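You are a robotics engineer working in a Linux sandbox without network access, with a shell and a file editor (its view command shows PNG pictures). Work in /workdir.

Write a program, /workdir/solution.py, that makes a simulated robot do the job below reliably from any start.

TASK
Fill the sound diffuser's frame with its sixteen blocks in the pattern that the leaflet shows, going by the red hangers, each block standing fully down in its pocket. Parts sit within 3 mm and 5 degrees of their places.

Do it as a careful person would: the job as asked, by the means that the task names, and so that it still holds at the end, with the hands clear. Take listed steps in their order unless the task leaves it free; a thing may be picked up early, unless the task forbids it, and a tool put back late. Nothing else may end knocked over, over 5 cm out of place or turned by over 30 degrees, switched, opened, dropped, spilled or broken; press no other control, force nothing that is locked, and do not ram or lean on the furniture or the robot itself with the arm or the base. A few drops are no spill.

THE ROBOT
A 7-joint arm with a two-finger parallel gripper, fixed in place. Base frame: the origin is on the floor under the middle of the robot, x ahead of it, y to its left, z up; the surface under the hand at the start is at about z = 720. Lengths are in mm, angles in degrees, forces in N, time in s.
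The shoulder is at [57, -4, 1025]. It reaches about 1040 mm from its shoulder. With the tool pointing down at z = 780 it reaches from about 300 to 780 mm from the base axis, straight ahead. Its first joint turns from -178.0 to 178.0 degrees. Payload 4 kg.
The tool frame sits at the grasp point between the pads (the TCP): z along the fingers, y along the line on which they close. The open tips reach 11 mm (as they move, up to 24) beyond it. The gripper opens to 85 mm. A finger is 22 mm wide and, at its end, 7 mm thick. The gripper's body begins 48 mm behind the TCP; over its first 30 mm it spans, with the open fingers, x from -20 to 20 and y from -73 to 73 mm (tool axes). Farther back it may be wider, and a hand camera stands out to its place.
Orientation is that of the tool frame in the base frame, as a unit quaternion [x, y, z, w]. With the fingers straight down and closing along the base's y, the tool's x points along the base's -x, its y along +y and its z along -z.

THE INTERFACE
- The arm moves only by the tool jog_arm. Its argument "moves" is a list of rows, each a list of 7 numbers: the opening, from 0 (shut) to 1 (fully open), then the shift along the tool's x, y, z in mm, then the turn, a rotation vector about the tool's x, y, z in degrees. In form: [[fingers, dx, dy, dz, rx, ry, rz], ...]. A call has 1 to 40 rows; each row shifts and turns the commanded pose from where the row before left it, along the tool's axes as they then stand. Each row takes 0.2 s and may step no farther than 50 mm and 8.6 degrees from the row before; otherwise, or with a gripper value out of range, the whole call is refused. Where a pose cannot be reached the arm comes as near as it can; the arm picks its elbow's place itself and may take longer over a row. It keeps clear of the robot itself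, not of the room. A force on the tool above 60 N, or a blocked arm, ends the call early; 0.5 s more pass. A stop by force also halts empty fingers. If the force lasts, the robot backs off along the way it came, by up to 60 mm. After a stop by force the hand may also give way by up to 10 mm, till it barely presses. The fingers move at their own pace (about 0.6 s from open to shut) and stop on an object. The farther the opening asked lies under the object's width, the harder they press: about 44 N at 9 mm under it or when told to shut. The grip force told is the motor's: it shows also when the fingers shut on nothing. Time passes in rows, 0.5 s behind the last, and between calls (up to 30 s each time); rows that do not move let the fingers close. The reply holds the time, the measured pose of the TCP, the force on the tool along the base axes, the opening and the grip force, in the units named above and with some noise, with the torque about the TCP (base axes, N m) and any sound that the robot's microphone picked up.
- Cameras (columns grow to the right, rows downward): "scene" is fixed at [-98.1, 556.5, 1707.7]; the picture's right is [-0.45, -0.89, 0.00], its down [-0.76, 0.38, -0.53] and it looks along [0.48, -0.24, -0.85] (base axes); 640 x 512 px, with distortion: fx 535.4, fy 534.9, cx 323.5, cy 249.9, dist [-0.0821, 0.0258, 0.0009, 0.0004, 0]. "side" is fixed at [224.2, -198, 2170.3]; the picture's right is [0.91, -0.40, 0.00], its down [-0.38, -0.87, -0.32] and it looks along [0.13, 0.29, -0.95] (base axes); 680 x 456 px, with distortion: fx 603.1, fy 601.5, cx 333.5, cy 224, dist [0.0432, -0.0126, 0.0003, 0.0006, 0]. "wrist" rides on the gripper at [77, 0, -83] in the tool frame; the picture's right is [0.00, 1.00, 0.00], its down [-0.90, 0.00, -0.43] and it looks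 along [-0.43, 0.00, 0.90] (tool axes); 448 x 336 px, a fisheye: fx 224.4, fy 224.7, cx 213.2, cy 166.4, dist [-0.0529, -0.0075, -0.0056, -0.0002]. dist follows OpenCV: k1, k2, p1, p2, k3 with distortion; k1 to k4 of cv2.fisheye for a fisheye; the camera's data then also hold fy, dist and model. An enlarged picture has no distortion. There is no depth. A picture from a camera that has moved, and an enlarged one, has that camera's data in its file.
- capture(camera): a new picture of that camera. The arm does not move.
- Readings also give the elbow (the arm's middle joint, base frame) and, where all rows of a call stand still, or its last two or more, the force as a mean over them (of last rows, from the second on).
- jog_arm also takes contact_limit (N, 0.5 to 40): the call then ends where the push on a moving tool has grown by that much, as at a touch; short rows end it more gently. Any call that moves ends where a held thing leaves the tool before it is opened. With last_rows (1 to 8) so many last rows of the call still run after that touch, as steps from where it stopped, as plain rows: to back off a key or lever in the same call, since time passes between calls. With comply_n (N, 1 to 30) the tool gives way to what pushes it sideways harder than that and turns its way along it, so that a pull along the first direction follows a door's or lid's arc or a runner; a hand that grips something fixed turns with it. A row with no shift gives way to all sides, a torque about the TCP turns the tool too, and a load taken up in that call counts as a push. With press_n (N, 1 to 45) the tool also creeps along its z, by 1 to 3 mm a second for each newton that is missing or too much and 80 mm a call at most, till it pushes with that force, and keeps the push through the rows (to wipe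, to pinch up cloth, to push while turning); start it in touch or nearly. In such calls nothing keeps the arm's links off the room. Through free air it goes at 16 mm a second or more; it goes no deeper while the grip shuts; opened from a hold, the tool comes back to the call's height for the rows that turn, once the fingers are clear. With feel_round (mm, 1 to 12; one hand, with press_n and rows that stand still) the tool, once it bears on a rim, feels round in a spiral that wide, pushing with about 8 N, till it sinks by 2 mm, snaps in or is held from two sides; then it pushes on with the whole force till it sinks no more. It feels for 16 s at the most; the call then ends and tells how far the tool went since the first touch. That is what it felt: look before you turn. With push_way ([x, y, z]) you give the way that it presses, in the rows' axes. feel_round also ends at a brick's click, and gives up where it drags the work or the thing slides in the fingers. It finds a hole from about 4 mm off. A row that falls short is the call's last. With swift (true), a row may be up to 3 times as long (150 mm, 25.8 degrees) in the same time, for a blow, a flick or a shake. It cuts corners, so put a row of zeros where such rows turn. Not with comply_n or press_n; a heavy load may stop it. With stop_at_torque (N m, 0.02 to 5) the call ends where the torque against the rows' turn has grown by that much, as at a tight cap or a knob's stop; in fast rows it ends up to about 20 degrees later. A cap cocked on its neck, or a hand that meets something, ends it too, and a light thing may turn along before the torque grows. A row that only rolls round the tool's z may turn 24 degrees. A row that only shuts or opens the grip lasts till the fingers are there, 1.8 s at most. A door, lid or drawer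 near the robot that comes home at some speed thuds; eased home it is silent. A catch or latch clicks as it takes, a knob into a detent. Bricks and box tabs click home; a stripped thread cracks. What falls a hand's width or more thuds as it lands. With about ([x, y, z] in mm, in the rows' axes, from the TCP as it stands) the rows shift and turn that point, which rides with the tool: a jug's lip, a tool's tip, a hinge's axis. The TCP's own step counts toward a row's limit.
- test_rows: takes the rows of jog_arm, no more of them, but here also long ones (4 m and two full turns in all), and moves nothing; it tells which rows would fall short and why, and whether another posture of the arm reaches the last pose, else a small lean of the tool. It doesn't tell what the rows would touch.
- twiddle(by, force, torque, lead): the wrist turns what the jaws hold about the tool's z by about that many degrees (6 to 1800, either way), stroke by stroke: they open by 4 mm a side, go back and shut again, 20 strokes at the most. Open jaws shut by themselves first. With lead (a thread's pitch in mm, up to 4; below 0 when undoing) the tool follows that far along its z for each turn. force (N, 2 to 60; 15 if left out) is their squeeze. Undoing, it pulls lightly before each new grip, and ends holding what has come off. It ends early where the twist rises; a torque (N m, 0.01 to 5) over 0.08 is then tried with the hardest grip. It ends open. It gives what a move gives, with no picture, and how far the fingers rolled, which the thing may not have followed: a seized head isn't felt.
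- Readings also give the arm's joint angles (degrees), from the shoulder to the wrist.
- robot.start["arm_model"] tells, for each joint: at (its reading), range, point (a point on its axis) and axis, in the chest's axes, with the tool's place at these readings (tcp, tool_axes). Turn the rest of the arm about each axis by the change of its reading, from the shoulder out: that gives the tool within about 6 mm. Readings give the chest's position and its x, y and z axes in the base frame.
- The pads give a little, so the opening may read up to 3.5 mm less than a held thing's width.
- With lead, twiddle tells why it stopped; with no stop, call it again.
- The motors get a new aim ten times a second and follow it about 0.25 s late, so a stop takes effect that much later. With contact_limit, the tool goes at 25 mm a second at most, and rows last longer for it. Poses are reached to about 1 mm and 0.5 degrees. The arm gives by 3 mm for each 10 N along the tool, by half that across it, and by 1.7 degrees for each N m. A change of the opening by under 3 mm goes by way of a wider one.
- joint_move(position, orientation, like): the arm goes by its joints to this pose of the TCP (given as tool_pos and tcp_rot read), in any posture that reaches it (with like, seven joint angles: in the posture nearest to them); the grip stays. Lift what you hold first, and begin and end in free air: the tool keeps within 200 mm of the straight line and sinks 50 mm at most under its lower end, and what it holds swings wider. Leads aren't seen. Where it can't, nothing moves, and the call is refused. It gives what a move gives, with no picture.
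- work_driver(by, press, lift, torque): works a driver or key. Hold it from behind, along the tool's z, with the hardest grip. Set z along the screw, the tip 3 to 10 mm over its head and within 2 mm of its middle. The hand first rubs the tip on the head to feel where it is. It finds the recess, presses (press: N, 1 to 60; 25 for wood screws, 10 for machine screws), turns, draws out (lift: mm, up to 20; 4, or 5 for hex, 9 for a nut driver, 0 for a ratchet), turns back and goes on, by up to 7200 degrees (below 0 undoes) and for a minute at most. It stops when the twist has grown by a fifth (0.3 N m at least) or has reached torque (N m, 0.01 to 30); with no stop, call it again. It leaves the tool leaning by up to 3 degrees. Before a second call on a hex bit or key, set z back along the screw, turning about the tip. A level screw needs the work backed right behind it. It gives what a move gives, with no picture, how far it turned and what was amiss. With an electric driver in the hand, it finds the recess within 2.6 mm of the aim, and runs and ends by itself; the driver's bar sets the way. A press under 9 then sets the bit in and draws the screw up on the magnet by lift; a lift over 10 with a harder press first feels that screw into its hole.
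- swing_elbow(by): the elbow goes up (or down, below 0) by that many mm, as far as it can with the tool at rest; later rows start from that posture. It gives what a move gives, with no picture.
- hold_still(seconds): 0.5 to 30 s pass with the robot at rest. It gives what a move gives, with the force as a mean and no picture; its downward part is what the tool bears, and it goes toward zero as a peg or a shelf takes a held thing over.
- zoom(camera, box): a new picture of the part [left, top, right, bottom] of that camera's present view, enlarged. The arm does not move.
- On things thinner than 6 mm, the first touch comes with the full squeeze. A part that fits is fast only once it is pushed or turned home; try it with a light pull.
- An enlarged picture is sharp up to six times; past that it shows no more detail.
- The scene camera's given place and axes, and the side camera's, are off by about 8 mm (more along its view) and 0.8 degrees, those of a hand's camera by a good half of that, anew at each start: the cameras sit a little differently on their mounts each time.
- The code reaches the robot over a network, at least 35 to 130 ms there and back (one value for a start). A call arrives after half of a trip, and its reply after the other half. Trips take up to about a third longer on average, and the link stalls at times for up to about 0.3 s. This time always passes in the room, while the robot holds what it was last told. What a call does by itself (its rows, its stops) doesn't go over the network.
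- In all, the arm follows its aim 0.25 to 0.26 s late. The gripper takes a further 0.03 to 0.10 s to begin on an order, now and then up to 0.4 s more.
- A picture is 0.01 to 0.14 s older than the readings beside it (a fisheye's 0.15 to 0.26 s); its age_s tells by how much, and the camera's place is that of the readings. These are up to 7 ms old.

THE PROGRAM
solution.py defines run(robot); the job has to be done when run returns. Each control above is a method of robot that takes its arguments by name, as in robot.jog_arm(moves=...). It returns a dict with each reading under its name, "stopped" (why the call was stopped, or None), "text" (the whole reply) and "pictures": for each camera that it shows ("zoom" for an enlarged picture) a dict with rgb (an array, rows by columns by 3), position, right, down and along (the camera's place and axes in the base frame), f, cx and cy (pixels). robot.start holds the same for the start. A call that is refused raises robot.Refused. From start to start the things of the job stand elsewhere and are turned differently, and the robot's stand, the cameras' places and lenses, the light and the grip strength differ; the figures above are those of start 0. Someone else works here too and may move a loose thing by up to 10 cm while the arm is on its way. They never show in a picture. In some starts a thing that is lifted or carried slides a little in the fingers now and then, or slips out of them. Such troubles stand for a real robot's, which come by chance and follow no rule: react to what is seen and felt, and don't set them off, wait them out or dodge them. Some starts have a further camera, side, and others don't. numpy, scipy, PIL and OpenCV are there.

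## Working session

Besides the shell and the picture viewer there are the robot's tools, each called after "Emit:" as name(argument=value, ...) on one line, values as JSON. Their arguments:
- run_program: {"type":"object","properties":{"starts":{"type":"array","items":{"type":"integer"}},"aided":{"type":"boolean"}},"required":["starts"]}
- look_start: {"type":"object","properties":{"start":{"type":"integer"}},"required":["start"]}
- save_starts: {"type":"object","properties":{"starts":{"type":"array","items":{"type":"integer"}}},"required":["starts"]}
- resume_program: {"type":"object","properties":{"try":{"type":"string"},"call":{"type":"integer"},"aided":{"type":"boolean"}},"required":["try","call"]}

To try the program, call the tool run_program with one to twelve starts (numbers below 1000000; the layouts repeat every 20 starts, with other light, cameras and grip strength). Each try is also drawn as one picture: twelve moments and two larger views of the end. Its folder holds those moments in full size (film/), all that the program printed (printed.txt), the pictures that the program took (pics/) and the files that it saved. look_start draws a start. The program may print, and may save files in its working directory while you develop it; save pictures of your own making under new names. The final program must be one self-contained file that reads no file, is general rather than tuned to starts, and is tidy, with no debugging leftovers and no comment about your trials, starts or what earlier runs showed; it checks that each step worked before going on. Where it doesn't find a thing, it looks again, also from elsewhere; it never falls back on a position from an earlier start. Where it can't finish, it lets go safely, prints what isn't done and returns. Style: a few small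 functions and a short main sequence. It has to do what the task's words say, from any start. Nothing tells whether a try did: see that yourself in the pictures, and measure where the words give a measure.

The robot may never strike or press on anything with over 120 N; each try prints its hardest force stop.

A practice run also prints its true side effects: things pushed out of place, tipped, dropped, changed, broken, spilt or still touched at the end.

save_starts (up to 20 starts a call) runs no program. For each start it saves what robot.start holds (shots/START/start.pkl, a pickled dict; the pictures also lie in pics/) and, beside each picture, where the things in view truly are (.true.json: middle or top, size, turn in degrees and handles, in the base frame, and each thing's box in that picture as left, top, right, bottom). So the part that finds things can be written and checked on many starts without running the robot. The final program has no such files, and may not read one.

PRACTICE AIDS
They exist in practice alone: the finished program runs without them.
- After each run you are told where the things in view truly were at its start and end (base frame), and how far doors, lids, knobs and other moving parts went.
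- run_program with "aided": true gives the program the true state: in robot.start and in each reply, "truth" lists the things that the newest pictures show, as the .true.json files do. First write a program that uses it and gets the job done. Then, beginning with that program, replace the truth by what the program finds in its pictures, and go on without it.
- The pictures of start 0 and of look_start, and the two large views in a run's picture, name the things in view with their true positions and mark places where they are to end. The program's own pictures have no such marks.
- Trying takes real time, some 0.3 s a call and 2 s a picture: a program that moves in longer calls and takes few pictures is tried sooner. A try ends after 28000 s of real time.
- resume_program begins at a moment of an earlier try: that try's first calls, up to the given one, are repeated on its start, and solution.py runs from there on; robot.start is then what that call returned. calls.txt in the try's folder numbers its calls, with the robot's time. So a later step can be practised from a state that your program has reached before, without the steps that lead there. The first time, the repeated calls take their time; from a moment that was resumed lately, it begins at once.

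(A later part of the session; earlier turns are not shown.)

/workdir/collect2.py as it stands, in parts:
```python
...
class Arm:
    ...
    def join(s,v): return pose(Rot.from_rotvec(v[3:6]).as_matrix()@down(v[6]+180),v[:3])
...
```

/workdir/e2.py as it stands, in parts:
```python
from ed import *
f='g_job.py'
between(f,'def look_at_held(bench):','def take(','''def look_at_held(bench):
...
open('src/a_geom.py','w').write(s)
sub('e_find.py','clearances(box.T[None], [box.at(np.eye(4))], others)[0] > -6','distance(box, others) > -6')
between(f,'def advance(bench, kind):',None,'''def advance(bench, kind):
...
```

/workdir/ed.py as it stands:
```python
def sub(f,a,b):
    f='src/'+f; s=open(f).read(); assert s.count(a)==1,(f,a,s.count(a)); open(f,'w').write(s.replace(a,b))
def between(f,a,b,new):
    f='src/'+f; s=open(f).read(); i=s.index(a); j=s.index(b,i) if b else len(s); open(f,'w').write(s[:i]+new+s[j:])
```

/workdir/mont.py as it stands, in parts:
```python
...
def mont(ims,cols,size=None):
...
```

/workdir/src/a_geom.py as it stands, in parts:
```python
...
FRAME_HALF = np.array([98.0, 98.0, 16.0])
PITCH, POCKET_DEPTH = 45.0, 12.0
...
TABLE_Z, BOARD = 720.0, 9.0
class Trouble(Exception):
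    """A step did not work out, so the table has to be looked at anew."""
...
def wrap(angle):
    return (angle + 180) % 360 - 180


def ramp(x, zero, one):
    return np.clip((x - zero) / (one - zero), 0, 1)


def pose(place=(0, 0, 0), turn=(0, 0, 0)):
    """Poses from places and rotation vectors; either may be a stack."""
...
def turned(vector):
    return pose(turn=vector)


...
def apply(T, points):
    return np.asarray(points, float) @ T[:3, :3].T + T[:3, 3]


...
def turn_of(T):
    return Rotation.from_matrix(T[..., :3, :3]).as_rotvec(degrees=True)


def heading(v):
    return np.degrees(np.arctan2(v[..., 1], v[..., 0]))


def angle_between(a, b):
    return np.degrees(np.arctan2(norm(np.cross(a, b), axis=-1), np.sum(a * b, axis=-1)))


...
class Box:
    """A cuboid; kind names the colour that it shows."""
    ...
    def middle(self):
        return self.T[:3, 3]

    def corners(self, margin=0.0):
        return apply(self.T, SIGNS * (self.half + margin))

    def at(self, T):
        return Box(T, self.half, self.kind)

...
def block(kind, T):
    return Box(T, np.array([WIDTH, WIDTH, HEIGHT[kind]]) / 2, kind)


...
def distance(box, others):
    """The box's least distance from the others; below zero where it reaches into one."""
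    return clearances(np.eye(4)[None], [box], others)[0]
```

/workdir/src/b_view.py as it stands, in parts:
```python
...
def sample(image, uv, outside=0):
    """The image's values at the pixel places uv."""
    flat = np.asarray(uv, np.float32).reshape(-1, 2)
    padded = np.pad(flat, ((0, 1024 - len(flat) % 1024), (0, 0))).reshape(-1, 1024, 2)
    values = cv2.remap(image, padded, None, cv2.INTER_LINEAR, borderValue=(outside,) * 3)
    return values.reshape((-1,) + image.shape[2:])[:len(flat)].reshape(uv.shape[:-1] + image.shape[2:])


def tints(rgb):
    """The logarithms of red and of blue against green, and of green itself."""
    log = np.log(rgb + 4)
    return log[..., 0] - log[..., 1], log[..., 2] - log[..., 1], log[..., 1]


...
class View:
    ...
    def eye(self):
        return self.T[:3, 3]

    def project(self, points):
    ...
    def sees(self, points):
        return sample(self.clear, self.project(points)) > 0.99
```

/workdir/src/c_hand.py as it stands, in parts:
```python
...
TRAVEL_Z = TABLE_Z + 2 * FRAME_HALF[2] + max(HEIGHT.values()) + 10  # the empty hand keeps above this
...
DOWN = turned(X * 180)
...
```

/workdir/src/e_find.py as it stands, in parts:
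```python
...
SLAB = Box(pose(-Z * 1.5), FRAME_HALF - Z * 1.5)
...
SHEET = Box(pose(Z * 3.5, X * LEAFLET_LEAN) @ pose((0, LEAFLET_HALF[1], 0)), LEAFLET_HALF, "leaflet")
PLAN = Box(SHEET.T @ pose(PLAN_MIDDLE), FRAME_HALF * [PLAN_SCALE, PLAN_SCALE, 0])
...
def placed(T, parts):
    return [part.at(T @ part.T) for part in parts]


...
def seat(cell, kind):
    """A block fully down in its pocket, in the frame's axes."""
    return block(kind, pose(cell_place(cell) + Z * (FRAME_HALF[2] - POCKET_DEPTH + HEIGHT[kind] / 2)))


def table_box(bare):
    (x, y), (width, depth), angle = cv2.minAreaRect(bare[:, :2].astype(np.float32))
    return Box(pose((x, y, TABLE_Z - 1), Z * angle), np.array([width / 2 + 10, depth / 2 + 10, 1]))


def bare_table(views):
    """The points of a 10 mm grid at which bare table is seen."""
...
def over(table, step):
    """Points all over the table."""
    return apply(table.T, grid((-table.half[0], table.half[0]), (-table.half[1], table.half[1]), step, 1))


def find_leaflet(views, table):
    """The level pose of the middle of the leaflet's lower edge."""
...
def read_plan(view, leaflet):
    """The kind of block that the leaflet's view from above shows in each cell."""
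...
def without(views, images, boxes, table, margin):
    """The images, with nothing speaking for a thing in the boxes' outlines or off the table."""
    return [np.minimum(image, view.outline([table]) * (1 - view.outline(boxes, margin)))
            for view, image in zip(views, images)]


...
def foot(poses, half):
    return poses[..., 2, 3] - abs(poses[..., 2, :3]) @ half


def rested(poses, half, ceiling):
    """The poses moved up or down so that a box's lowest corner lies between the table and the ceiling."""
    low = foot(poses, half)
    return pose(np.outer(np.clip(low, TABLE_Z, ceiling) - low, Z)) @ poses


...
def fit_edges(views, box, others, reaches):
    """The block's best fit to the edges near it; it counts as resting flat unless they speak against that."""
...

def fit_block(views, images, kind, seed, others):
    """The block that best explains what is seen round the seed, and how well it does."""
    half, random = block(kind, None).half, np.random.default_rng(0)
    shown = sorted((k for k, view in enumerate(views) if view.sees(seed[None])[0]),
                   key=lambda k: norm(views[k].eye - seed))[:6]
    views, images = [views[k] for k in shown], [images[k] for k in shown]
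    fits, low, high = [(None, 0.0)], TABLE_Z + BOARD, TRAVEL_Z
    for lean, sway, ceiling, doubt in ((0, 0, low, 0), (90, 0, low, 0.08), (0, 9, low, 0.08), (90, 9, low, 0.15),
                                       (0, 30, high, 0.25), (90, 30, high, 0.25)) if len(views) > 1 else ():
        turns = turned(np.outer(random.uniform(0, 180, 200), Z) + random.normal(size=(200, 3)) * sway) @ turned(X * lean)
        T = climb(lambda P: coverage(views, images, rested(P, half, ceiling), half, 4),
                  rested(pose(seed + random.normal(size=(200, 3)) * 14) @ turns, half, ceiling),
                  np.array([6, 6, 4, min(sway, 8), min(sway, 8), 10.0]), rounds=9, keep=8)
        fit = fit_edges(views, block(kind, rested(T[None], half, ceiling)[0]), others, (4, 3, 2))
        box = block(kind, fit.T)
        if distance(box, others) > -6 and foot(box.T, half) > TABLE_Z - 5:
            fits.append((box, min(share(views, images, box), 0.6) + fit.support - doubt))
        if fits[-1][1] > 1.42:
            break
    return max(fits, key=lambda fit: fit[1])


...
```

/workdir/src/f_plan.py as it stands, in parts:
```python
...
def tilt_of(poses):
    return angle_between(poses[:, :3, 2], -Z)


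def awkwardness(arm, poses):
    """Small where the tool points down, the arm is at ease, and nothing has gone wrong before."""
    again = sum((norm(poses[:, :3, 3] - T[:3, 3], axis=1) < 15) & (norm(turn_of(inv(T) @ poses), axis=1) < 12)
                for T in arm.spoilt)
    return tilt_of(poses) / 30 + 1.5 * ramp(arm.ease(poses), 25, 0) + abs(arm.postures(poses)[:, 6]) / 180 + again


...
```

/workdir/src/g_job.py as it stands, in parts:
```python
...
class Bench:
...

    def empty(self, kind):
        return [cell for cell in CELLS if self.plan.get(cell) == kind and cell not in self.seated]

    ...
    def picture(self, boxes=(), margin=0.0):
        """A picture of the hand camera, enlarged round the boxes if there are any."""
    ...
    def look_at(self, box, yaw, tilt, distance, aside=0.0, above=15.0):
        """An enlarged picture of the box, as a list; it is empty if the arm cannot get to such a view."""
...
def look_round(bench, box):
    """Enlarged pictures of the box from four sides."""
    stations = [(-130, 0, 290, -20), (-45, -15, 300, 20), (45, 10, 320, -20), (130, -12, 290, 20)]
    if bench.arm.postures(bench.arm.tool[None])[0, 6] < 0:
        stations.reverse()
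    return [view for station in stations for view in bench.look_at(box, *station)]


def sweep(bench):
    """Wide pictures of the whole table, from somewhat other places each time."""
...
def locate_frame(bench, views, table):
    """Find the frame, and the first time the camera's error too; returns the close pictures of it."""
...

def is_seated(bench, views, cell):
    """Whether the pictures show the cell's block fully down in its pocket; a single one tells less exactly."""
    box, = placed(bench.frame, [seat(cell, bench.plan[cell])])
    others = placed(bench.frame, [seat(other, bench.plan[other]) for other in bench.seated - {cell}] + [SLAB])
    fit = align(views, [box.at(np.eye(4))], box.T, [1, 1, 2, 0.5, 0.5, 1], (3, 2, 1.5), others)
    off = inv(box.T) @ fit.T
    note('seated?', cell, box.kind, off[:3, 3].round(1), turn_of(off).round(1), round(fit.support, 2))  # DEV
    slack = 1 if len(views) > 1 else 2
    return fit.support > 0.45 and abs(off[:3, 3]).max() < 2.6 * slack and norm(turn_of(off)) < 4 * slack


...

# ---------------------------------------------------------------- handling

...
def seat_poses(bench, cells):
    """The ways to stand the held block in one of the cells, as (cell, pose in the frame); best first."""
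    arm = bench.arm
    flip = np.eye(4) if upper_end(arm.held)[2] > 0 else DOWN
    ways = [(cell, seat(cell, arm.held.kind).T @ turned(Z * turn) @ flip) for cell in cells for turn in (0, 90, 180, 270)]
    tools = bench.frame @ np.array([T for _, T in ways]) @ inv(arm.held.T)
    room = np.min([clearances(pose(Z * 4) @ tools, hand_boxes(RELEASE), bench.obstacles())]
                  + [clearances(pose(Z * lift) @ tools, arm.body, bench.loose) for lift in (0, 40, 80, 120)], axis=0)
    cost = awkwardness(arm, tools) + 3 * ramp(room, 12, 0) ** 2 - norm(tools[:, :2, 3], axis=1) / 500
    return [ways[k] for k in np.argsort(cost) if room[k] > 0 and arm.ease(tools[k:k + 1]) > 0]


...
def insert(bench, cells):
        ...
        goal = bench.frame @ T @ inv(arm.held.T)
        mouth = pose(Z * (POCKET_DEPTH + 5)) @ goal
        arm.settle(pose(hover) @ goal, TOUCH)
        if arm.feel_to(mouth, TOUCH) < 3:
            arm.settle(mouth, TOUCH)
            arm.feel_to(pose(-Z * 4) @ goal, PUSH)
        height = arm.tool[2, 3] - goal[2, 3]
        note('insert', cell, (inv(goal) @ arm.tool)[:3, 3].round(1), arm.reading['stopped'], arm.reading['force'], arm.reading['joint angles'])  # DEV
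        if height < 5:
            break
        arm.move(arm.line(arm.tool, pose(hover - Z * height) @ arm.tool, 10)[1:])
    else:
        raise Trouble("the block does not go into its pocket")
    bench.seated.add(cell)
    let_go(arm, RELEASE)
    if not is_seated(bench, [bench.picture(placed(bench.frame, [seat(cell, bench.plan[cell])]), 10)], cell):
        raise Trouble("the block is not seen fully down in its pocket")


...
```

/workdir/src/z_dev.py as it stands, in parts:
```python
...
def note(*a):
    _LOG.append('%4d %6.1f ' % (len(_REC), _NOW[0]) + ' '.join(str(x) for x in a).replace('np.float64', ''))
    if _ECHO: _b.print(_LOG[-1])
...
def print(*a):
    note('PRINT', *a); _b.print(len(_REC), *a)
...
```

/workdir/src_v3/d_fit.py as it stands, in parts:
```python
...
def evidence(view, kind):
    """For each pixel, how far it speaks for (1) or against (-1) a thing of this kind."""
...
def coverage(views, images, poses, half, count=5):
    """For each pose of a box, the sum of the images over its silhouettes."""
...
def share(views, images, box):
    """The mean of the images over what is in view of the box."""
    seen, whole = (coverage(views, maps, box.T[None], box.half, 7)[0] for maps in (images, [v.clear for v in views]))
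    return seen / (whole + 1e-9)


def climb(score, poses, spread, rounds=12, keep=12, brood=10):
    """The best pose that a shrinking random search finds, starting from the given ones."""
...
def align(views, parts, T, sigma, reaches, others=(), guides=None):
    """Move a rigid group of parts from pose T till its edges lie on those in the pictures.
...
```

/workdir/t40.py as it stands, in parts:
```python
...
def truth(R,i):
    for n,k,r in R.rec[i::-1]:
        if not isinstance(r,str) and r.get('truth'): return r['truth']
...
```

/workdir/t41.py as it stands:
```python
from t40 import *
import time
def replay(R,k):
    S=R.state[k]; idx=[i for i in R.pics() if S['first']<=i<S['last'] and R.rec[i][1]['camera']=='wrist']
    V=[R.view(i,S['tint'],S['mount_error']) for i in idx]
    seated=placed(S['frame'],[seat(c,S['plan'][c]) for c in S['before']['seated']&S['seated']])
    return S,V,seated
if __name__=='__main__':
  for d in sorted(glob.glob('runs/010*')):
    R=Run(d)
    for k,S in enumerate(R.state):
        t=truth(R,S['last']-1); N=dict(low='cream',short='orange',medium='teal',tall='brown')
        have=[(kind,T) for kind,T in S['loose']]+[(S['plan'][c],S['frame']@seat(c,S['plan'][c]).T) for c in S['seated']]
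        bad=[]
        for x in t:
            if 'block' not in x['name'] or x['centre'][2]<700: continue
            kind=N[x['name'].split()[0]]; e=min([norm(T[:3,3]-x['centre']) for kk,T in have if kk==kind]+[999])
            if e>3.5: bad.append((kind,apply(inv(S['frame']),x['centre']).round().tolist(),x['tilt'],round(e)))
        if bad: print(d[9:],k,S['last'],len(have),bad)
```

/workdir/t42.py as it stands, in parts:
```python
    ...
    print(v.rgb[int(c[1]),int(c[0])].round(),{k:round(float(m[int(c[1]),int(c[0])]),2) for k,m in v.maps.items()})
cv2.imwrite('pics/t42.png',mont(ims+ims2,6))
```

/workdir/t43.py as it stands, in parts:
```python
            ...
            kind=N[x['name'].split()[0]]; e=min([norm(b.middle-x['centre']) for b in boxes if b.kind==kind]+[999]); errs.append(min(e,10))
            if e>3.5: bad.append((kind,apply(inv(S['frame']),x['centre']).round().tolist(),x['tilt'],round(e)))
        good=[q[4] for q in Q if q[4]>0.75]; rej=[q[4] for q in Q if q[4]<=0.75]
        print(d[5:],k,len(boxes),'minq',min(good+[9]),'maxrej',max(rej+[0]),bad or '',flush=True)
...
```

```bash
cd /workdir && cat > e3.py <<'E'
from ed import *
f='g_job.py'
between(f,'def is_seated(bench, views, cell):','# ---------------------------------------------------------------- handling','''def seen_seated(bench, views, cell):
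    """Whether the pictures show the cell's block fully down in its pocket."""
    box = bench.seat(cell)
    others = [bench.seat(other) for other in bench.seated - {cell}] + placed(bench.frame, [SLAB])
    fit = align(views, [box.at(np.eye(4))], box.T, [1, 1, 2, 0.5, 0.5, 1], (3, 2, 1.5), others)
    off = inv(box.T) @ fit.T
    note('seated?', cell, box.kind, off[:3, 3].round(1), turn_of(off).round(1), round(fit.support, 2), len(views))  # DEV
    return fit.support > 0.6 and abs(off[:3, 3]).max() < 3 and norm(turn_of(off)) < 5


def is_seated(bench, views, cell):
    """Whether the cell's block is fully down; where the pictures leave doubt, more are taken from right above it."""
    if seen_seated(bench, views, cell):
        return True
    above = [view for yaw, tilt, aside in ((-45, 9, 0), (0, -5, 8), (45, -5, -8))
             for view in bench.look_at(bench.seat(cell), yaw, tilt, 290, aside, 25)]
    return len(above) > 1 and seen_seated(bench, above, cell)


def read_leaflet(bench):
    """The plan, if two pictures of it agree."""
    plan, = placed(bench.leaflet, [replace(PLAN, half=PLAN.half + [20, 20, 0])])
    yaw = wrap(heading(bench.leaflet[:3, 1]) - heading(plan.middle)) / 2
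    readings = [read_plan(view, bench.leaflet) for aside in (-15, 15)
                for view in bench.look_at(plan, yaw, 10, 270, aside, 25)]
    if not readings or readings[0] != readings[-1]:
        raise Trouble("the leaflet's plan is not legible")
    note('plan', [''.join(readings[0][c, r][0] for c in range(4)) for r in (3, 2, 1, 0)])  # DEV
    return readings[0]


def survey(bench):
    """Find the leaflet, the frame and the blocks, and see which pockets are filled."""
    views = sweep(bench)
    bench.bare = bare_table(views)
    table = table_box(bench.bare)
    bench.bearing, bench.leaflet = heading(table.middle), find_leaflet(views, table)
    close = locate_frame(bench, views, table)
    bench.plan = bench.plan or read_leaflet(bench)
    bench.seated = {cell for cell in bench.seated if is_seated(bench, close, cell)}
    if bench.focus is not None:
        views += look_round(bench, Box(pose([*bench.focus[:2], TABLE_Z + 40]), np.array([110.0, 110, 40])))
    bench.loose, bench.focus = find_blocks(views + close, table, bench.leaflet, bench.frame,
                                           placed(bench.frame, bench.contents))
    for box in bench.strays:
        for cell in bench.empty(box.kind):
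            if norm(bench.seat(cell).middle - box.middle) < 8 and is_seated(bench, close, cell):
                bench.seated.add(cell)
                bench.loose.remove(box)
    note('survey', len(bench.seated), [(b.kind, *b.middle.round(1).tolist(), round(tilt_of(b.T[None] @ DOWN)[0])) for b in bench.loose])  # DEV


''')
sub(f,'''    def empty(self, kind):''','''    def seat(self, cell):
        """The cell's block as it is to stand, in the base frame."""
        return placed(self.frame, [seat(cell, self.plan[cell])])[0]

    def empty(self, kind):''')
sub(f,"bench.picture(placed(bench.frame, [seat(cell, bench.plan[cell])]), 10)","bench.picture([bench.seat(cell)], 10)")
sub(f,'''        if height < 5:
            break
''','''        if height < 5:
            break
        bench.setbacks[cell] += 1
        if height > 2 * POCKET_DEPTH:
            bench.focus = goal[:3, 3]
            raise Trouble("something lies in the way of a pocket")
''')
sub(f,'''    cost = awkwardness(arm, tools) + 3 * ramp(room, 12, 0) ** 2 - norm(tools[:, :2, 3], axis=1) / 500
''','''    cost = (awkwardness(arm, tools) + 3 * ramp(room, 12, 0) ** 2 - norm(tools[:, :2, 3], axis=1) / 500
            + [bench.setbacks[cell] for cell, _ in ways])
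''')
f='e_find.py'
between(f,'def fit_block(',None,'''def fit_block(views, images, kind, seed, others, level):
    """The block that best explains what is seen round the seed, and how well it does.

    Upright and lying blocks are tried, from flat ones that rest no higher than the level to ones that lean anyhow.
    """
    half, random = block(kind, None).half, np.random.default_rng(0)
    shown = sorted((k for k, view in enumerate(views) if view.sees(seed[None])[0]),
                   key=lambda k: norm(views[k].eye - seed))[:6]
    views, images, fits = [views[k] for k in shown], [images[k] for k in shown], [(None, 0.0)]
    for (sway, ceiling, doubt), lean in itertools.product(((0, level, 0), (9, level, 0.08), (30, TRAVEL_Z, 0.17)), (0, 90)):
        if len(views) < 2 or fits[-1][1] > 1.42:
            break
        turns = turned(np.outer(random.uniform(0, 180, 200), Z) + random.normal(size=(200, 3)) * sway)
        poses = rested(pose(seed + random.normal(size=(200, 3)) * 14) @ turns @ turned(X * lean), half, ceiling)
        T = climb(lambda P: coverage(views, images, rested(P, half, ceiling), half, 4), poses,
                  np.array([6, 6, 4, min(sway, 8), min(sway, 8), 10.0]), rounds=9, keep=8)
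        fit = fit_edges(views, block(kind, rested(T[None], half, ceiling)[0]), others, (4, 3, 2))
        box = block(kind, fit.T)
        if distance(box, others) > -6 and foot(box.T, half) > TABLE_Z - 5:
            fits.append((box, min(share(views, images, box), 0.6) + fit.support - doubt - 0.08 * (lean > 0)))
    return max(fits, key=lambda fit: fit[1])


def find_blocks(views, table, leaflet, frame, seated):
    """The blocks besides the seated ones, and the likeliest place of one that is missing. The frame comes last."""
    places = (over(table, 12) + np.outer([18, 31, 42, 58, 75, 95, 120, 145], Z)[:, None]).reshape(-1, 3)
    pixels = [view.project(places) for view in views]
    weights = [(450 / norm(places - view.eye, axis=1)) ** 2 for view in views]
    total = sum(w * sample(view.clear, uv) for view, uv, w in zip(views, pixels, weights)) + 0.7
    on_frame = (abs(apply(inv(frame), places))[:, :2] < FRAME_HALF[0] + 10).all(1)
    floor = Box(frame @ pose(-Z * POCKET_DEPTH / 2), FRAME_HALF - Z * POCKET_DEPTH / 2)
    paper, found, doubts = placed(leaflet, [SHEET]), [], []

    def known(kind):
        return [box for box in seated + found if box.kind == kind]

    for (region, level), kind in itertools.product(((~on_frame, TABLE_Z + BOARD), (on_frame, TRAVEL_Z)),
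                                                   ("teal", "orange", "brown", "cream")):
        plain, untried = [evidence(view, kind) for view in views], region.copy()
        for _ in range(9):
            if len(known(kind)) >= 4:
                break
            images = without(views, plain, paper + known(kind), table, 2)
            votes = untried / total * sum(w * sample(cv2.GaussianBlur(image, (0, 0), 2), uv)
                                          for image, uv, w in zip(images, pixels, weights))
            if votes.max() < 0.12:
                break
            seed = places[votes.argmax()]
            untried &= norm((places - seed) * [1, 1, 0.5], axis=1) > 25
            box, quality = fit_block(views, images, kind, seed, seated + found + [floor], level)
            if quality > 0.8:
                found.append(box)
            else:
                doubts.append((votes.max(), kind, seed))
            note(kind, seed.round(), votes.max().round(2), box and box.middle.round(), np.round(quality, 2))  # DEV
    for box in found:
        box.T = fit_edges(views, box, [other for other in seated + found if other is not box], (3, 2, 2)).T
    doubts = [doubt for doubt in doubts if len(known(doubt[1])) < 4]
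    return found, max(doubts, key=lambda doubt: doubt[0])[2] if doubts else None
''')
E
python e3.py && sed -i 's/q\[4\]>0.75/q[4]>0.8/; s/q\[4\]<=0.75/q[4]<=0.8/' t43.py && python - <<'E'
s=open('t43.py').read()
s=s.replace("""            if e>3.5: bad""","""            b=min([b for b in boxes if b.kind==kind],key=lambda b:norm(b.middle-x['centre'])); tl=angle_between(b.T[:3,2],Z)
            if abs(min(tl,180-tl)-min(x['tilt'],180-x['tilt']))>12 and e<=3.5: e=-tl
            if e>3.5 or e<0: bad""")
open('t43.py','w').write(s)
E
cp o1.txt o1a.txt; cp o2.txt o2a.txt; export OMP_NUM_THREADS=1; (python t43.py 0 a > o1.txt 2>&1 & python t43.py 1 a > o2.txt 2>&1; wait); cat o1.txt o2.txt | sort | awk '$3!=16 || $5<0.95 || NF>7' | cut -c1-170
```

```text
Still running in the background as job /tmp/bash_jobs.1000/03f7df941365 (pid 4813).
```

```bash
cd /workdir && cat /tmp/bash_jobs.1000/03f7df941365/stdout
```

```text
009_start47 0 16 minq 1.15 maxrej 0 [('brown', [278.0, -37.0, 4.0], 90, 9)]
009_start49 0 16 minq 1.01 maxrej 0 [('cream', [-356.0, 6.0, -1.0], 0, 9)]
009_start53 0 16 minq 0.85 maxrej 0 
009_start53 1 15 minq 1.48 maxrej 0.79 [('brown', [305.0, -191.0, 12.0], 90, 253)]
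010_start60 2 16 minq 0.92 maxrej 0.27 
010_start61 11 15 minq 1.11 maxrej 0.55 
010_start73 0 16 minq 0.91 maxrej 0 
010_start73 1 16 minq 0.85 maxrej 0.67 
010_start73 2 16 minq 0.82 maxrej 0.29 [('brown', [305.0, -191.0, 12.0], 90, 8)]
010_start73 5 16 minq 0.81 maxrej 0.8 [('brown', [304.0, -192.0, 12.0], 90, 5)]
010_start73 6 16 minq 0.82 maxrej 0.24 [('brown', [305.0, -191.0, 12.0], 90, 8)]
mean err 0.754 569
mean err 0.791 555
```

```bash
cd /workdir && cat > e4.py <<'E'
from ed import *
f='e_find.py'
sub(f,'''"""The blocks besides the seated ones, and the likeliest place of one that is missing. The frame comes last."""''',
'''"""The blocks besides the seated ones, and the places where a block is only half made out, likeliest first."""''')
sub(f,'''            if quality > 0.8:
                found.append(box)
            else:
                doubts.append((votes.max(), kind, seed))
''','''            if quality > 0.8:
                found.append(box)
            if quality < 1.1:
                doubts.append((quality + votes.max(), quality > 0.8, kind, seed))
''')
between(f,'    doubts = [doubt for doubt in doubts if len',None,'''    doubts.sort(key=lambda doubt: -doubt[0])
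    return found, [seed for _, accepted, kind, seed in doubts if accepted or len(known(kind)) < 4]
''')
f='g_job.py'
between(f,'''    if bench.focus is not None:
        views +=''','    for box in bench.strays:','''    locate_blocks(bench, views + close, table)
''')
sub(f,'''def survey(bench):''','''def locate_blocks(bench, views, table):
    """Find the loose blocks, with closer looks at the place of a mishap and at places that leave doubt."""
    visited, place, bench.focus = [], bench.focus, None
    for _ in range(4):
        if place is not None:
            visited.append(place)
            views = views + look_round(bench, Box(pose([*place[:2], TABLE_Z + 40]), np.array([110.0, 110, 40])))
        bench.loose, doubts = find_blocks(views, table, bench.leaflet, bench.frame, placed(bench.frame, bench.contents))
        place = next((doubt for doubt in doubts if all(norm(doubt[:2] - seen[:2]) > 70 for seen in visited)), None)
        if place is None:
            return


def survey(bench):''')
E
python e4.py; cat > t46.py <<'E'
from t41 import *
R=Run('009_start53'); S,V,seated=replay(R,0)
x=[x for x in truth(R,S['last']-1) if 'tall' in x['name'] and x['tilt']>45][0]; print(x)
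box=[block(k,T) for k,T in S['loose'] if k=='brown' and abs(T[2,2])<0.5][0]
shown=sorted((v for v in V if v.sees(box.middle[None])[0]),key=lambda v:norm(v.eye-box.middle))[:6]
fit=fit_edges(shown,box,[],(4,3,2)); print(fit.T[:3,3],fit.support,share(shown,[evidence(v,'brown') for v in shown],box.at(fit.T)))
ims=[];ims2=[]
for v in shown:
    c=v.project(box.middle[None])[0]; r=norm(v.project(box.corners())-c,axis=1).max()*1.3
    M=np.array([[110/r,0,110-c[0]*110/r],[0,110/r,110-c[1]*110/r]])
    ims.append(cv2.warpAffine(bgr(v),M,(220,220))); ims2.append(cv2.cvtColor(cv2.warpAffine((evidence(v,'brown')*127+128).clip(0,255).astype(np.uint8),M,(220,220)),8))
    c=v.project(box.middle[None]+Z*20)[0]; r,b,l=tints(v.rgb[int(c[1]),int(c[0])]); print(np.round([r-S['tint'][0],b-S['tint'][1],v.maps['light'][int(c[1]),int(c[0])]],2))
cv2.imwrite('pics/t42.png',mont(ims+ims2,6))
E
python t46.py
```

```text
{'name': 'tall diffuser block', 'centre': [679.0, 298.0, 748.0], 'size': [40.0, 40.0, 105.0], 'yaw': -69.0, 'tilt': 90, 'foot_top_z': [720.0, 776.0]}
[679.10620677 297.98538572 749.        ] 0.3635265700483092 0.5625455392265434
[ 0.47 -0.28 -0.7 ]
[ 0.5  -0.31 -1.02]
[ 0.29 -0.14 -0.49]
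[ 0.51 -0.35 -0.96]
[ 0.48 -0.32 -0.77]
[ 0.39 -0.23 -0.7 ]
```

View /workdir/pics/t42.png

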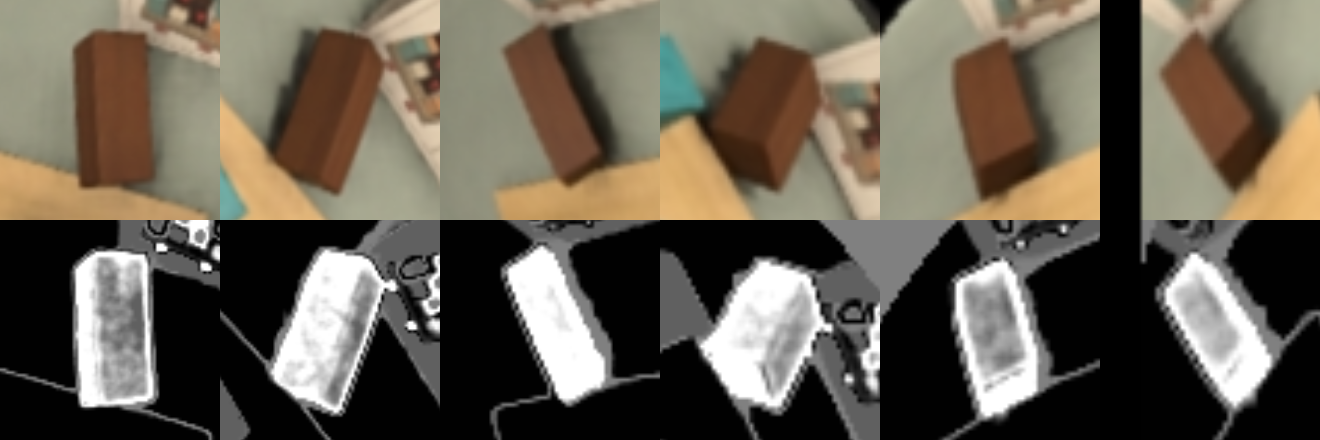

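```bash
cd /workdir; ls; wc -l src/*.py; cat build.py; cat src/a_geom.py src/b_view.py
```

```text
armdev.py
base.py
build.py
cal0.pkl
cal13_.pkl
cal14_.pkl
cal15_.pkl
cal19_.pkl
cal1_.pkl
cal2_.pkl
cal5_.pkl
chk.py
col.py
collect1.py
collect2.py
ds.py
e1.py
e2.py
e3.py
e4.py
ed.py
heldset.pkl
lg.sh
meas1.py
meas2.py
mont.py
o1.txt
o1a.txt
o2.txt
o2a.txt
old
pics
rp.py
runs
shots
slips.py
solution.py
src
src_v1
src_v2
src_v3
start0
t1.py
t10.py
t11.py
t12.py
t13.py
t14.py
t15.py
t2.py
t20.py
t21.py
t22.py
t23.py
t24.py
t25.py
t26.py
t3.py
t30.py
t31.py
t32.py
t33.py
t34.py
t35.py
t36.py
t37.py
t38.py
t39.py
t4.py
t40.py
t41.py
t42.py
t43.py
t44.py
t45.py
t46.py
t5.py
t6.py
t7.py
t8.py
t9.py
world1.pkl
world13.pkl
world14.pkl
world15.pkl
world19.pkl
world2.pkl
world5.pkl
  158 src/a_geom.py
  114 src/b_view.py
  202 src/c_hand.py
  164 src/d_fit.py
  264 src/e_find.py
  165 src/f_plan.py
  444 src/g_job.py
   56 src/z_dev.py
 1567 total
import glob,sys
dev=len(sys.argv)<2
src=''.join(open(f).read().rstrip('\n')+'\n\n\n' for f in sorted(glob.glob('src/[a-z]_*.py' if dev else 'src/[a-y]_*.py'))).rstrip('\n')+'\n'
if not dev: src=''.join(l for l in src.splitlines(True) if '# DEV' not in l)
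open('solution.py','w').write(src); compile(src,'solution.py','exec'); print(len(src.splitlines()),'lines')
"""Fill the sound diffuser's frame with its sixteen blocks, as the leaflet's plan shows.

Lengths are in mm, angles in degrees; a pose is a 4x4 matrix in the base frame.
"""
import itertools
from collections import Counter
from dataclasses import dataclass, replace

import cv2
import numpy as np
from numpy.linalg import inv, norm
from scipy.ndimage import maximum_filter1d
from scipy.optimize import least_squares
from scipy.spatial import cKDTree
from scipy.spatial.transform import Rotation

X, Y, Z = np.eye(3)
SIGNS = np.array(list(itertools.product((-1.0, 1.0), repeat=3)))

# The kit. The blocks are listed in the order of the leaflet's steps.
HEIGHT = {"cream": 30.0, "orange": 55.0, "teal": 80.0, "brown": 105.0}
WIDTH, CHAMFER = 40.0, 1.2
FRAME_HALF = np.array([98.0, 98.0, 16.0])
PITCH, POCKET_DEPTH = 45.0, 12.0
LEAFLET_HALF, LEAFLET_LEAN = np.array([213.0, 155.5, 1.0]), 60.0
PLAN_SCALE, PLAN_MIDDLE = 0.48, np.array([129.0, -87.0, 1.5])
TABLE_Z, BOARD = 720.0, 9.0


class Trouble(Exception):
    """A step did not work out, so the table has to be looked at anew."""


# ---------------------------------------------------------------- geometry

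def unit(v):
    return v / np.maximum(norm(v, axis=-1, keepdims=True), 1e-9)


def wrap(angle):
    return (angle + 180) % 360 - 180


def ramp(x, zero, one):
    return np.clip((x - zero) / (one - zero), 0, 1)


def pose(place=(0, 0, 0), turn=(0, 0, 0)):
    """Poses from places and rotation vectors; either may be a stack."""
    place, turn = np.broadcast_arrays(np.asarray(place, float), np.radians(turn))
    T = np.zeros(place.shape[:-1] + (4, 4))
    T[..., :3, :3] = Rotation.from_rotvec(turn.reshape(-1, 3).copy()).as_matrix().reshape(T.shape[:-2] + (3, 3))
    T[..., :3, 3], T[..., 3, 3] = place, 1
    return T


def turned(vector):
    return pose(turn=vector)


def from_axes(x, y, z, place):
    T = pose(place)
    T[:3, :3] = Rotation.from_matrix(np.column_stack([x, y, z])).as_matrix()
    return T


def nudged(T, step):
    """T shifted by step[:3] and turned about its own origin by step[3:], in base axes."""
    return pose(T[..., :3, 3] + step[..., :3], step[..., 3:]) @ pose(-T[..., :3, 3]) @ T


def apply(T, points):
    return np.asarray(points, float) @ T[:3, :3].T + T[:3, 3]


def grid(xs, ys, step, z):
    """Points on a level plane, as a flat list."""
    x, y = np.meshgrid(np.arange(xs[0], xs[1] + 1e-6, step), np.arange(ys[0], ys[1] + 1e-6, step))
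    return np.column_stack([x.ravel(), y.ravel(), np.full(x.size, float(z))])


def turn_of(T):
    return Rotation.from_matrix(T[..., :3, :3]).as_rotvec(degrees=True)


def heading(v):
    return np.degrees(np.arctan2(v[..., 1], v[..., 0]))


def angle_between(a, b):
    return np.degrees(np.arctan2(norm(np.cross(a, b), axis=-1), np.sum(a * b, axis=-1)))


@dataclass(eq=False)
class Box:
    """A cuboid; kind names the colour that it shows."""
    T: np.ndarray
    half: np.ndarray
    kind: str = ""

    @property
    def middle(self):
        return self.T[:3, 3]

    def corners(self, margin=0.0):
        return apply(self.T, SIGNS * (self.half + margin))

    def at(self, T):
        return Box(T, self.half, self.kind)

    def slices(self, count):
        along = np.eye(3)[self.half.argmax()] * self.half.max()
        return [Box(self.T @ pose(along * ((2 * k + 1) / count - 1)), self.half - along * (1 - 1 / count))
                for k in range(count)]

    def hides(self, eye, points):
        """Whether the box lies between the eye and each of the points."""
        eye, points = apply(inv(self.T), eye), apply(inv(self.T), points)
        way = points - eye + 1e-9
        a, b = (-self.half - eye) / way, (self.half - eye) / way
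        enter, leave = np.minimum(a, b).max(-1), np.maximum(a, b).min(-1)
        return (enter < leave) & (enter < 1) & (leave > 0)


def block(kind, T):
    return Box(T, np.array([WIDTH, WIDTH, HEIGHT[kind]]) / 2, kind)


def gaps(A, a, B, b):
    """Lower bounds of the distances between boxes with poses A, B and half sizes a, b."""
    R = A[:, :3, :3].transpose(0, 2, 1) @ B[:, :3, :3]
    t = np.einsum("nji,nj->ni", A[:, :3, :3], B[:, :3, 3] - A[:, :3, 3])
    S, i, j = abs(R), [1, 2, 0], [2, 0, 1]
    faces_a = abs(t) - a - np.einsum("nij,nj->ni", S, b)
    faces_b = abs(np.einsum("nij,ni->nj", R, t)) - b - np.einsum("nij,ni->nj", S, a)
    edges = (abs(t[:, j, None] * R[:, i] - t[:, i, None] * R[:, j]) - a[:, i, None] * S[:, j] - a[:, j, None] * S[:, i]
             - b[:, None, i] * S[:, :, j] - b[:, None, j] * S[:, :, i])
    edges = np.where(S < 0.999, edges / np.sqrt(np.maximum(1 - R * R, 1e-3)), -np.inf)
    return np.max([faces_a.max(1), faces_b.max(1), edges.max((1, 2))], axis=0)


def clearances(poses, parts, obstacles, enough=40.0):
    """For each pose of a body made of parts, its least distance from the obstacles."""
    least = np.full(len(poses), enough)
    if obstacles:
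        A, a = poses[:, None] @ np.array([p.T for p in parts]), np.array([p.half for p in parts])
        B, b = np.array([o.T for o in obstacles]), np.array([o.half for o in obstacles])
        local = np.einsum("oji,npoj->npoi", B[:, :3, :3], A[:, :, None, :3, 3] - B[:, :3, 3])
        rough = norm(np.maximum(abs(local) - b, 0), axis=-1) - norm(a, axis=1)[:, None]
        n, p, o = np.nonzero(rough < enough)
        if len(n):
            np.minimum.at(least, n, gaps(A[n, p], a[p], B[o], b[o]))
    return least


def distance(box, others):
    """The box's least distance from the others; below zero where it reaches into one."""
    return clearances(np.eye(4)[None], [box], others)[0]
# ---------------------------------------------------------------- pictures

def camera_pose(picture):
    return from_axes(picture["right"], picture["down"], picture["along"], picture["position"])


def sample(image, uv, outside=0):
    """The image's values at the pixel places uv."""
    flat = np.asarray(uv, np.float32).reshape(-1, 2)
    padded = np.pad(flat, ((0, 1024 - len(flat) % 1024), (0, 0))).reshape(-1, 1024, 2)
    values = cv2.remap(image, padded, None, cv2.INTER_LINEAR, borderValue=(outside,) * 3)
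    return values.reshape((-1,) + image.shape[2:])[:len(flat)].reshape(uv.shape[:-1] + image.shape[2:])


def tints(rgb):
    """The logarithms of red and of blue against green, and of green itself."""
    log = np.log(rgb + 4)
    return log[..., 0] - log[..., 1], log[..., 2] - log[..., 1], log[..., 1]


def smoothed(image, width):
    small = cv2.resize(image, None, fx=0.25, fy=0.25, interpolation=cv2.INTER_AREA)
    return cv2.resize(cv2.GaussianBlur(small, (0, 0), width / 4), image.shape[::-1])


def table_tint(views, bearing):
    """The commonest tint of the bright pixels where the table is expected."""
    points = apply(turned(Z * bearing), grid((380, 850), (-300, 300), 8, TABLE_Z))
    red, blue, light = tints(np.vstack([sample(v.rgb, v.project(points)) for v in views]))
    tint = np.column_stack([red, blue])[(light > np.percentile(light, 90) - 0.7) & (red < 0.15)]
    tries = tint[::len(tint) // 200 + 1]
    near = norm(tint - tries[:, None], axis=-1) < 0.03
    return tint[near[near.sum(1).argmax()]].mean(0).astype(np.float32)


def colour_maps(rgb, tint, focal):
    """How much each pixel looks like each material, going by its colour against the table's."""
    red, blue, light = tints(rgb)
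    red, blue = red - tint[0], blue - tint[1]
    plain = (np.hypot(red, blue) < 0.04) & (light > np.percentile(light, 80) - 0.9)
    level = np.median(light[plain]) if plain.sum() > 300 else np.percentile(light, 70)
    light = light - level
    for width, brightest in ((0.35 * focal, 0.5), (0.09 * focal, 0.2)):
        weight = (plain & (light > -0.5) & (light < brightest)).astype(np.float32)
        light = light - smoothed(weight * light, width) / (smoothed(weight, width) + 0.03)
    rosy = red + 0.4 * blue + 0.07 * ramp(light, -0.8, -1.4)
    table = ramp(np.hypot(red, blue), 0.075, 0.045) * ramp(light, 0.28, 0.18) * ramp(light, -1.3, -1.0)
    orange = ramp(red + 0.18 * light, 0.31, 0.37) * ramp(blue, -0.10, -0.16)
    brown = (ramp(rosy, 0.19, 0.23) * ramp(rosy, 0.52, 0.44) * ramp(light, 0.15, 0.0) * ramp(red, 0.1, 0.15)
             * (1 - orange))
    teal = ramp(red + 0.5 * blue, -0.07, -0.13) * ramp(red, 0.08, 0.02) * ramp(abs(blue + 0.08), 0.38, 0.28)
    cream = ((1 - table) * (1 - teal) * ramp(red - blue, 0.32, 0.25) * ramp(red, 0.18, 0.15)
             * ramp(light, -0.1, 0.05))
    wood = ramp(red - blue, 0.14, 0.2) * ramp(red, 0.1, 0.14) * ramp(rosy, 0.24, 0.2) * (1 - cream) * (1 - orange)
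    hanger = ramp(rosy, 0.42, 0.5) * ramp(blue, -0.22, -0.14)
    return dict(table=table, cream=cream, orange=orange, teal=teal, brown=brown, wood=wood, hanger=hanger,
                light=light)


class View:
    """A picture with its camera; hand holds the boxes of the gripper that were in the way."""

    def __init__(self, picture, camera=None, hand=()):
        self.rgb = cv2.GaussianBlur(picture["rgb"].astype(np.float32), (0, 0), 0.6)
        self.size = np.array(self.rgb.shape[1::-1])
        self.stated = self.T = camera_pose(picture) if camera is None else camera
        self.focal = np.array([picture["f"], picture.get("fy", picture["f"])])
        self.centre = np.array([picture["cx"], picture["cy"]])
        self.model, self.dist = picture.get("model"), picture.get("dist")
        self.hand, self.maps, self.clear = list(hand), {}, None

    @property
    def eye(self):
        return self.T[:3, 3]

    def project(self, points):
        local = (points - self.eye) @ self.T[:3, :3]
        side, depth, k = local[..., :2], local[..., 2], self.dist
        off = np.sqrt(np.einsum("...i,...i", side, side)) + 1e-9
        if self.model == "fisheye":
            r = np.minimum(np.arctan2(off, depth), 1.35)
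            r = r * np.polyval([k[3], k[2], k[1], k[0], 1], r * r)
        else:
            r = off / np.maximum(depth, 1e-3)
            if self.model:
                r = r * np.polyval([k[4], k[1], k[0], 1], np.minimum(r * r, 1.5))
        return side * (r / off)[..., None] * self.focal + self.centre

    def outline(self, boxes, margin=0.0):
        """The mask of the pixels that the boxes cover."""
        mask = np.zeros(self.rgb.shape[:2], np.uint8)
        for box in boxes:
            corners = box.corners(margin)
            points = np.vstack([corners, (corners[:, None] + corners).reshape(-1, 3) / 2])
            points = points[(points - self.eye) @ self.T[:3, 2] > 5]
            if len(points) > 2:
                uv = np.clip(self.project(points), -5000, 5000)
                cv2.fillConvexPoly(mask, cv2.convexHull(uv.round().astype(np.int32)), 1)
        return mask.astype(np.float32)

    def develop(self, tint, mount_error=np.eye(4)):
        """Correct the camera's pose, and tell the materials and the pixels that show the room."""
        self.T = self.stated @ mount_error
        self.maps = colour_maps(self.rgb, tint, min(self.focal[0], 600))
        self.clear = 1 - self.outline([piece for box in self.hand for piece in box.slices(4)], 2.0)
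        if self.model == "fisheye":
            rows, columns = np.indices(self.clear.shape)
            self.clear *= np.hypot(columns - self.centre[0], rows - self.centre[1]) < 0.98 * self.focal[0]
        return self

    def sees(self, points):
        return sample(self.clear, self.project(points)) > 0.99
```

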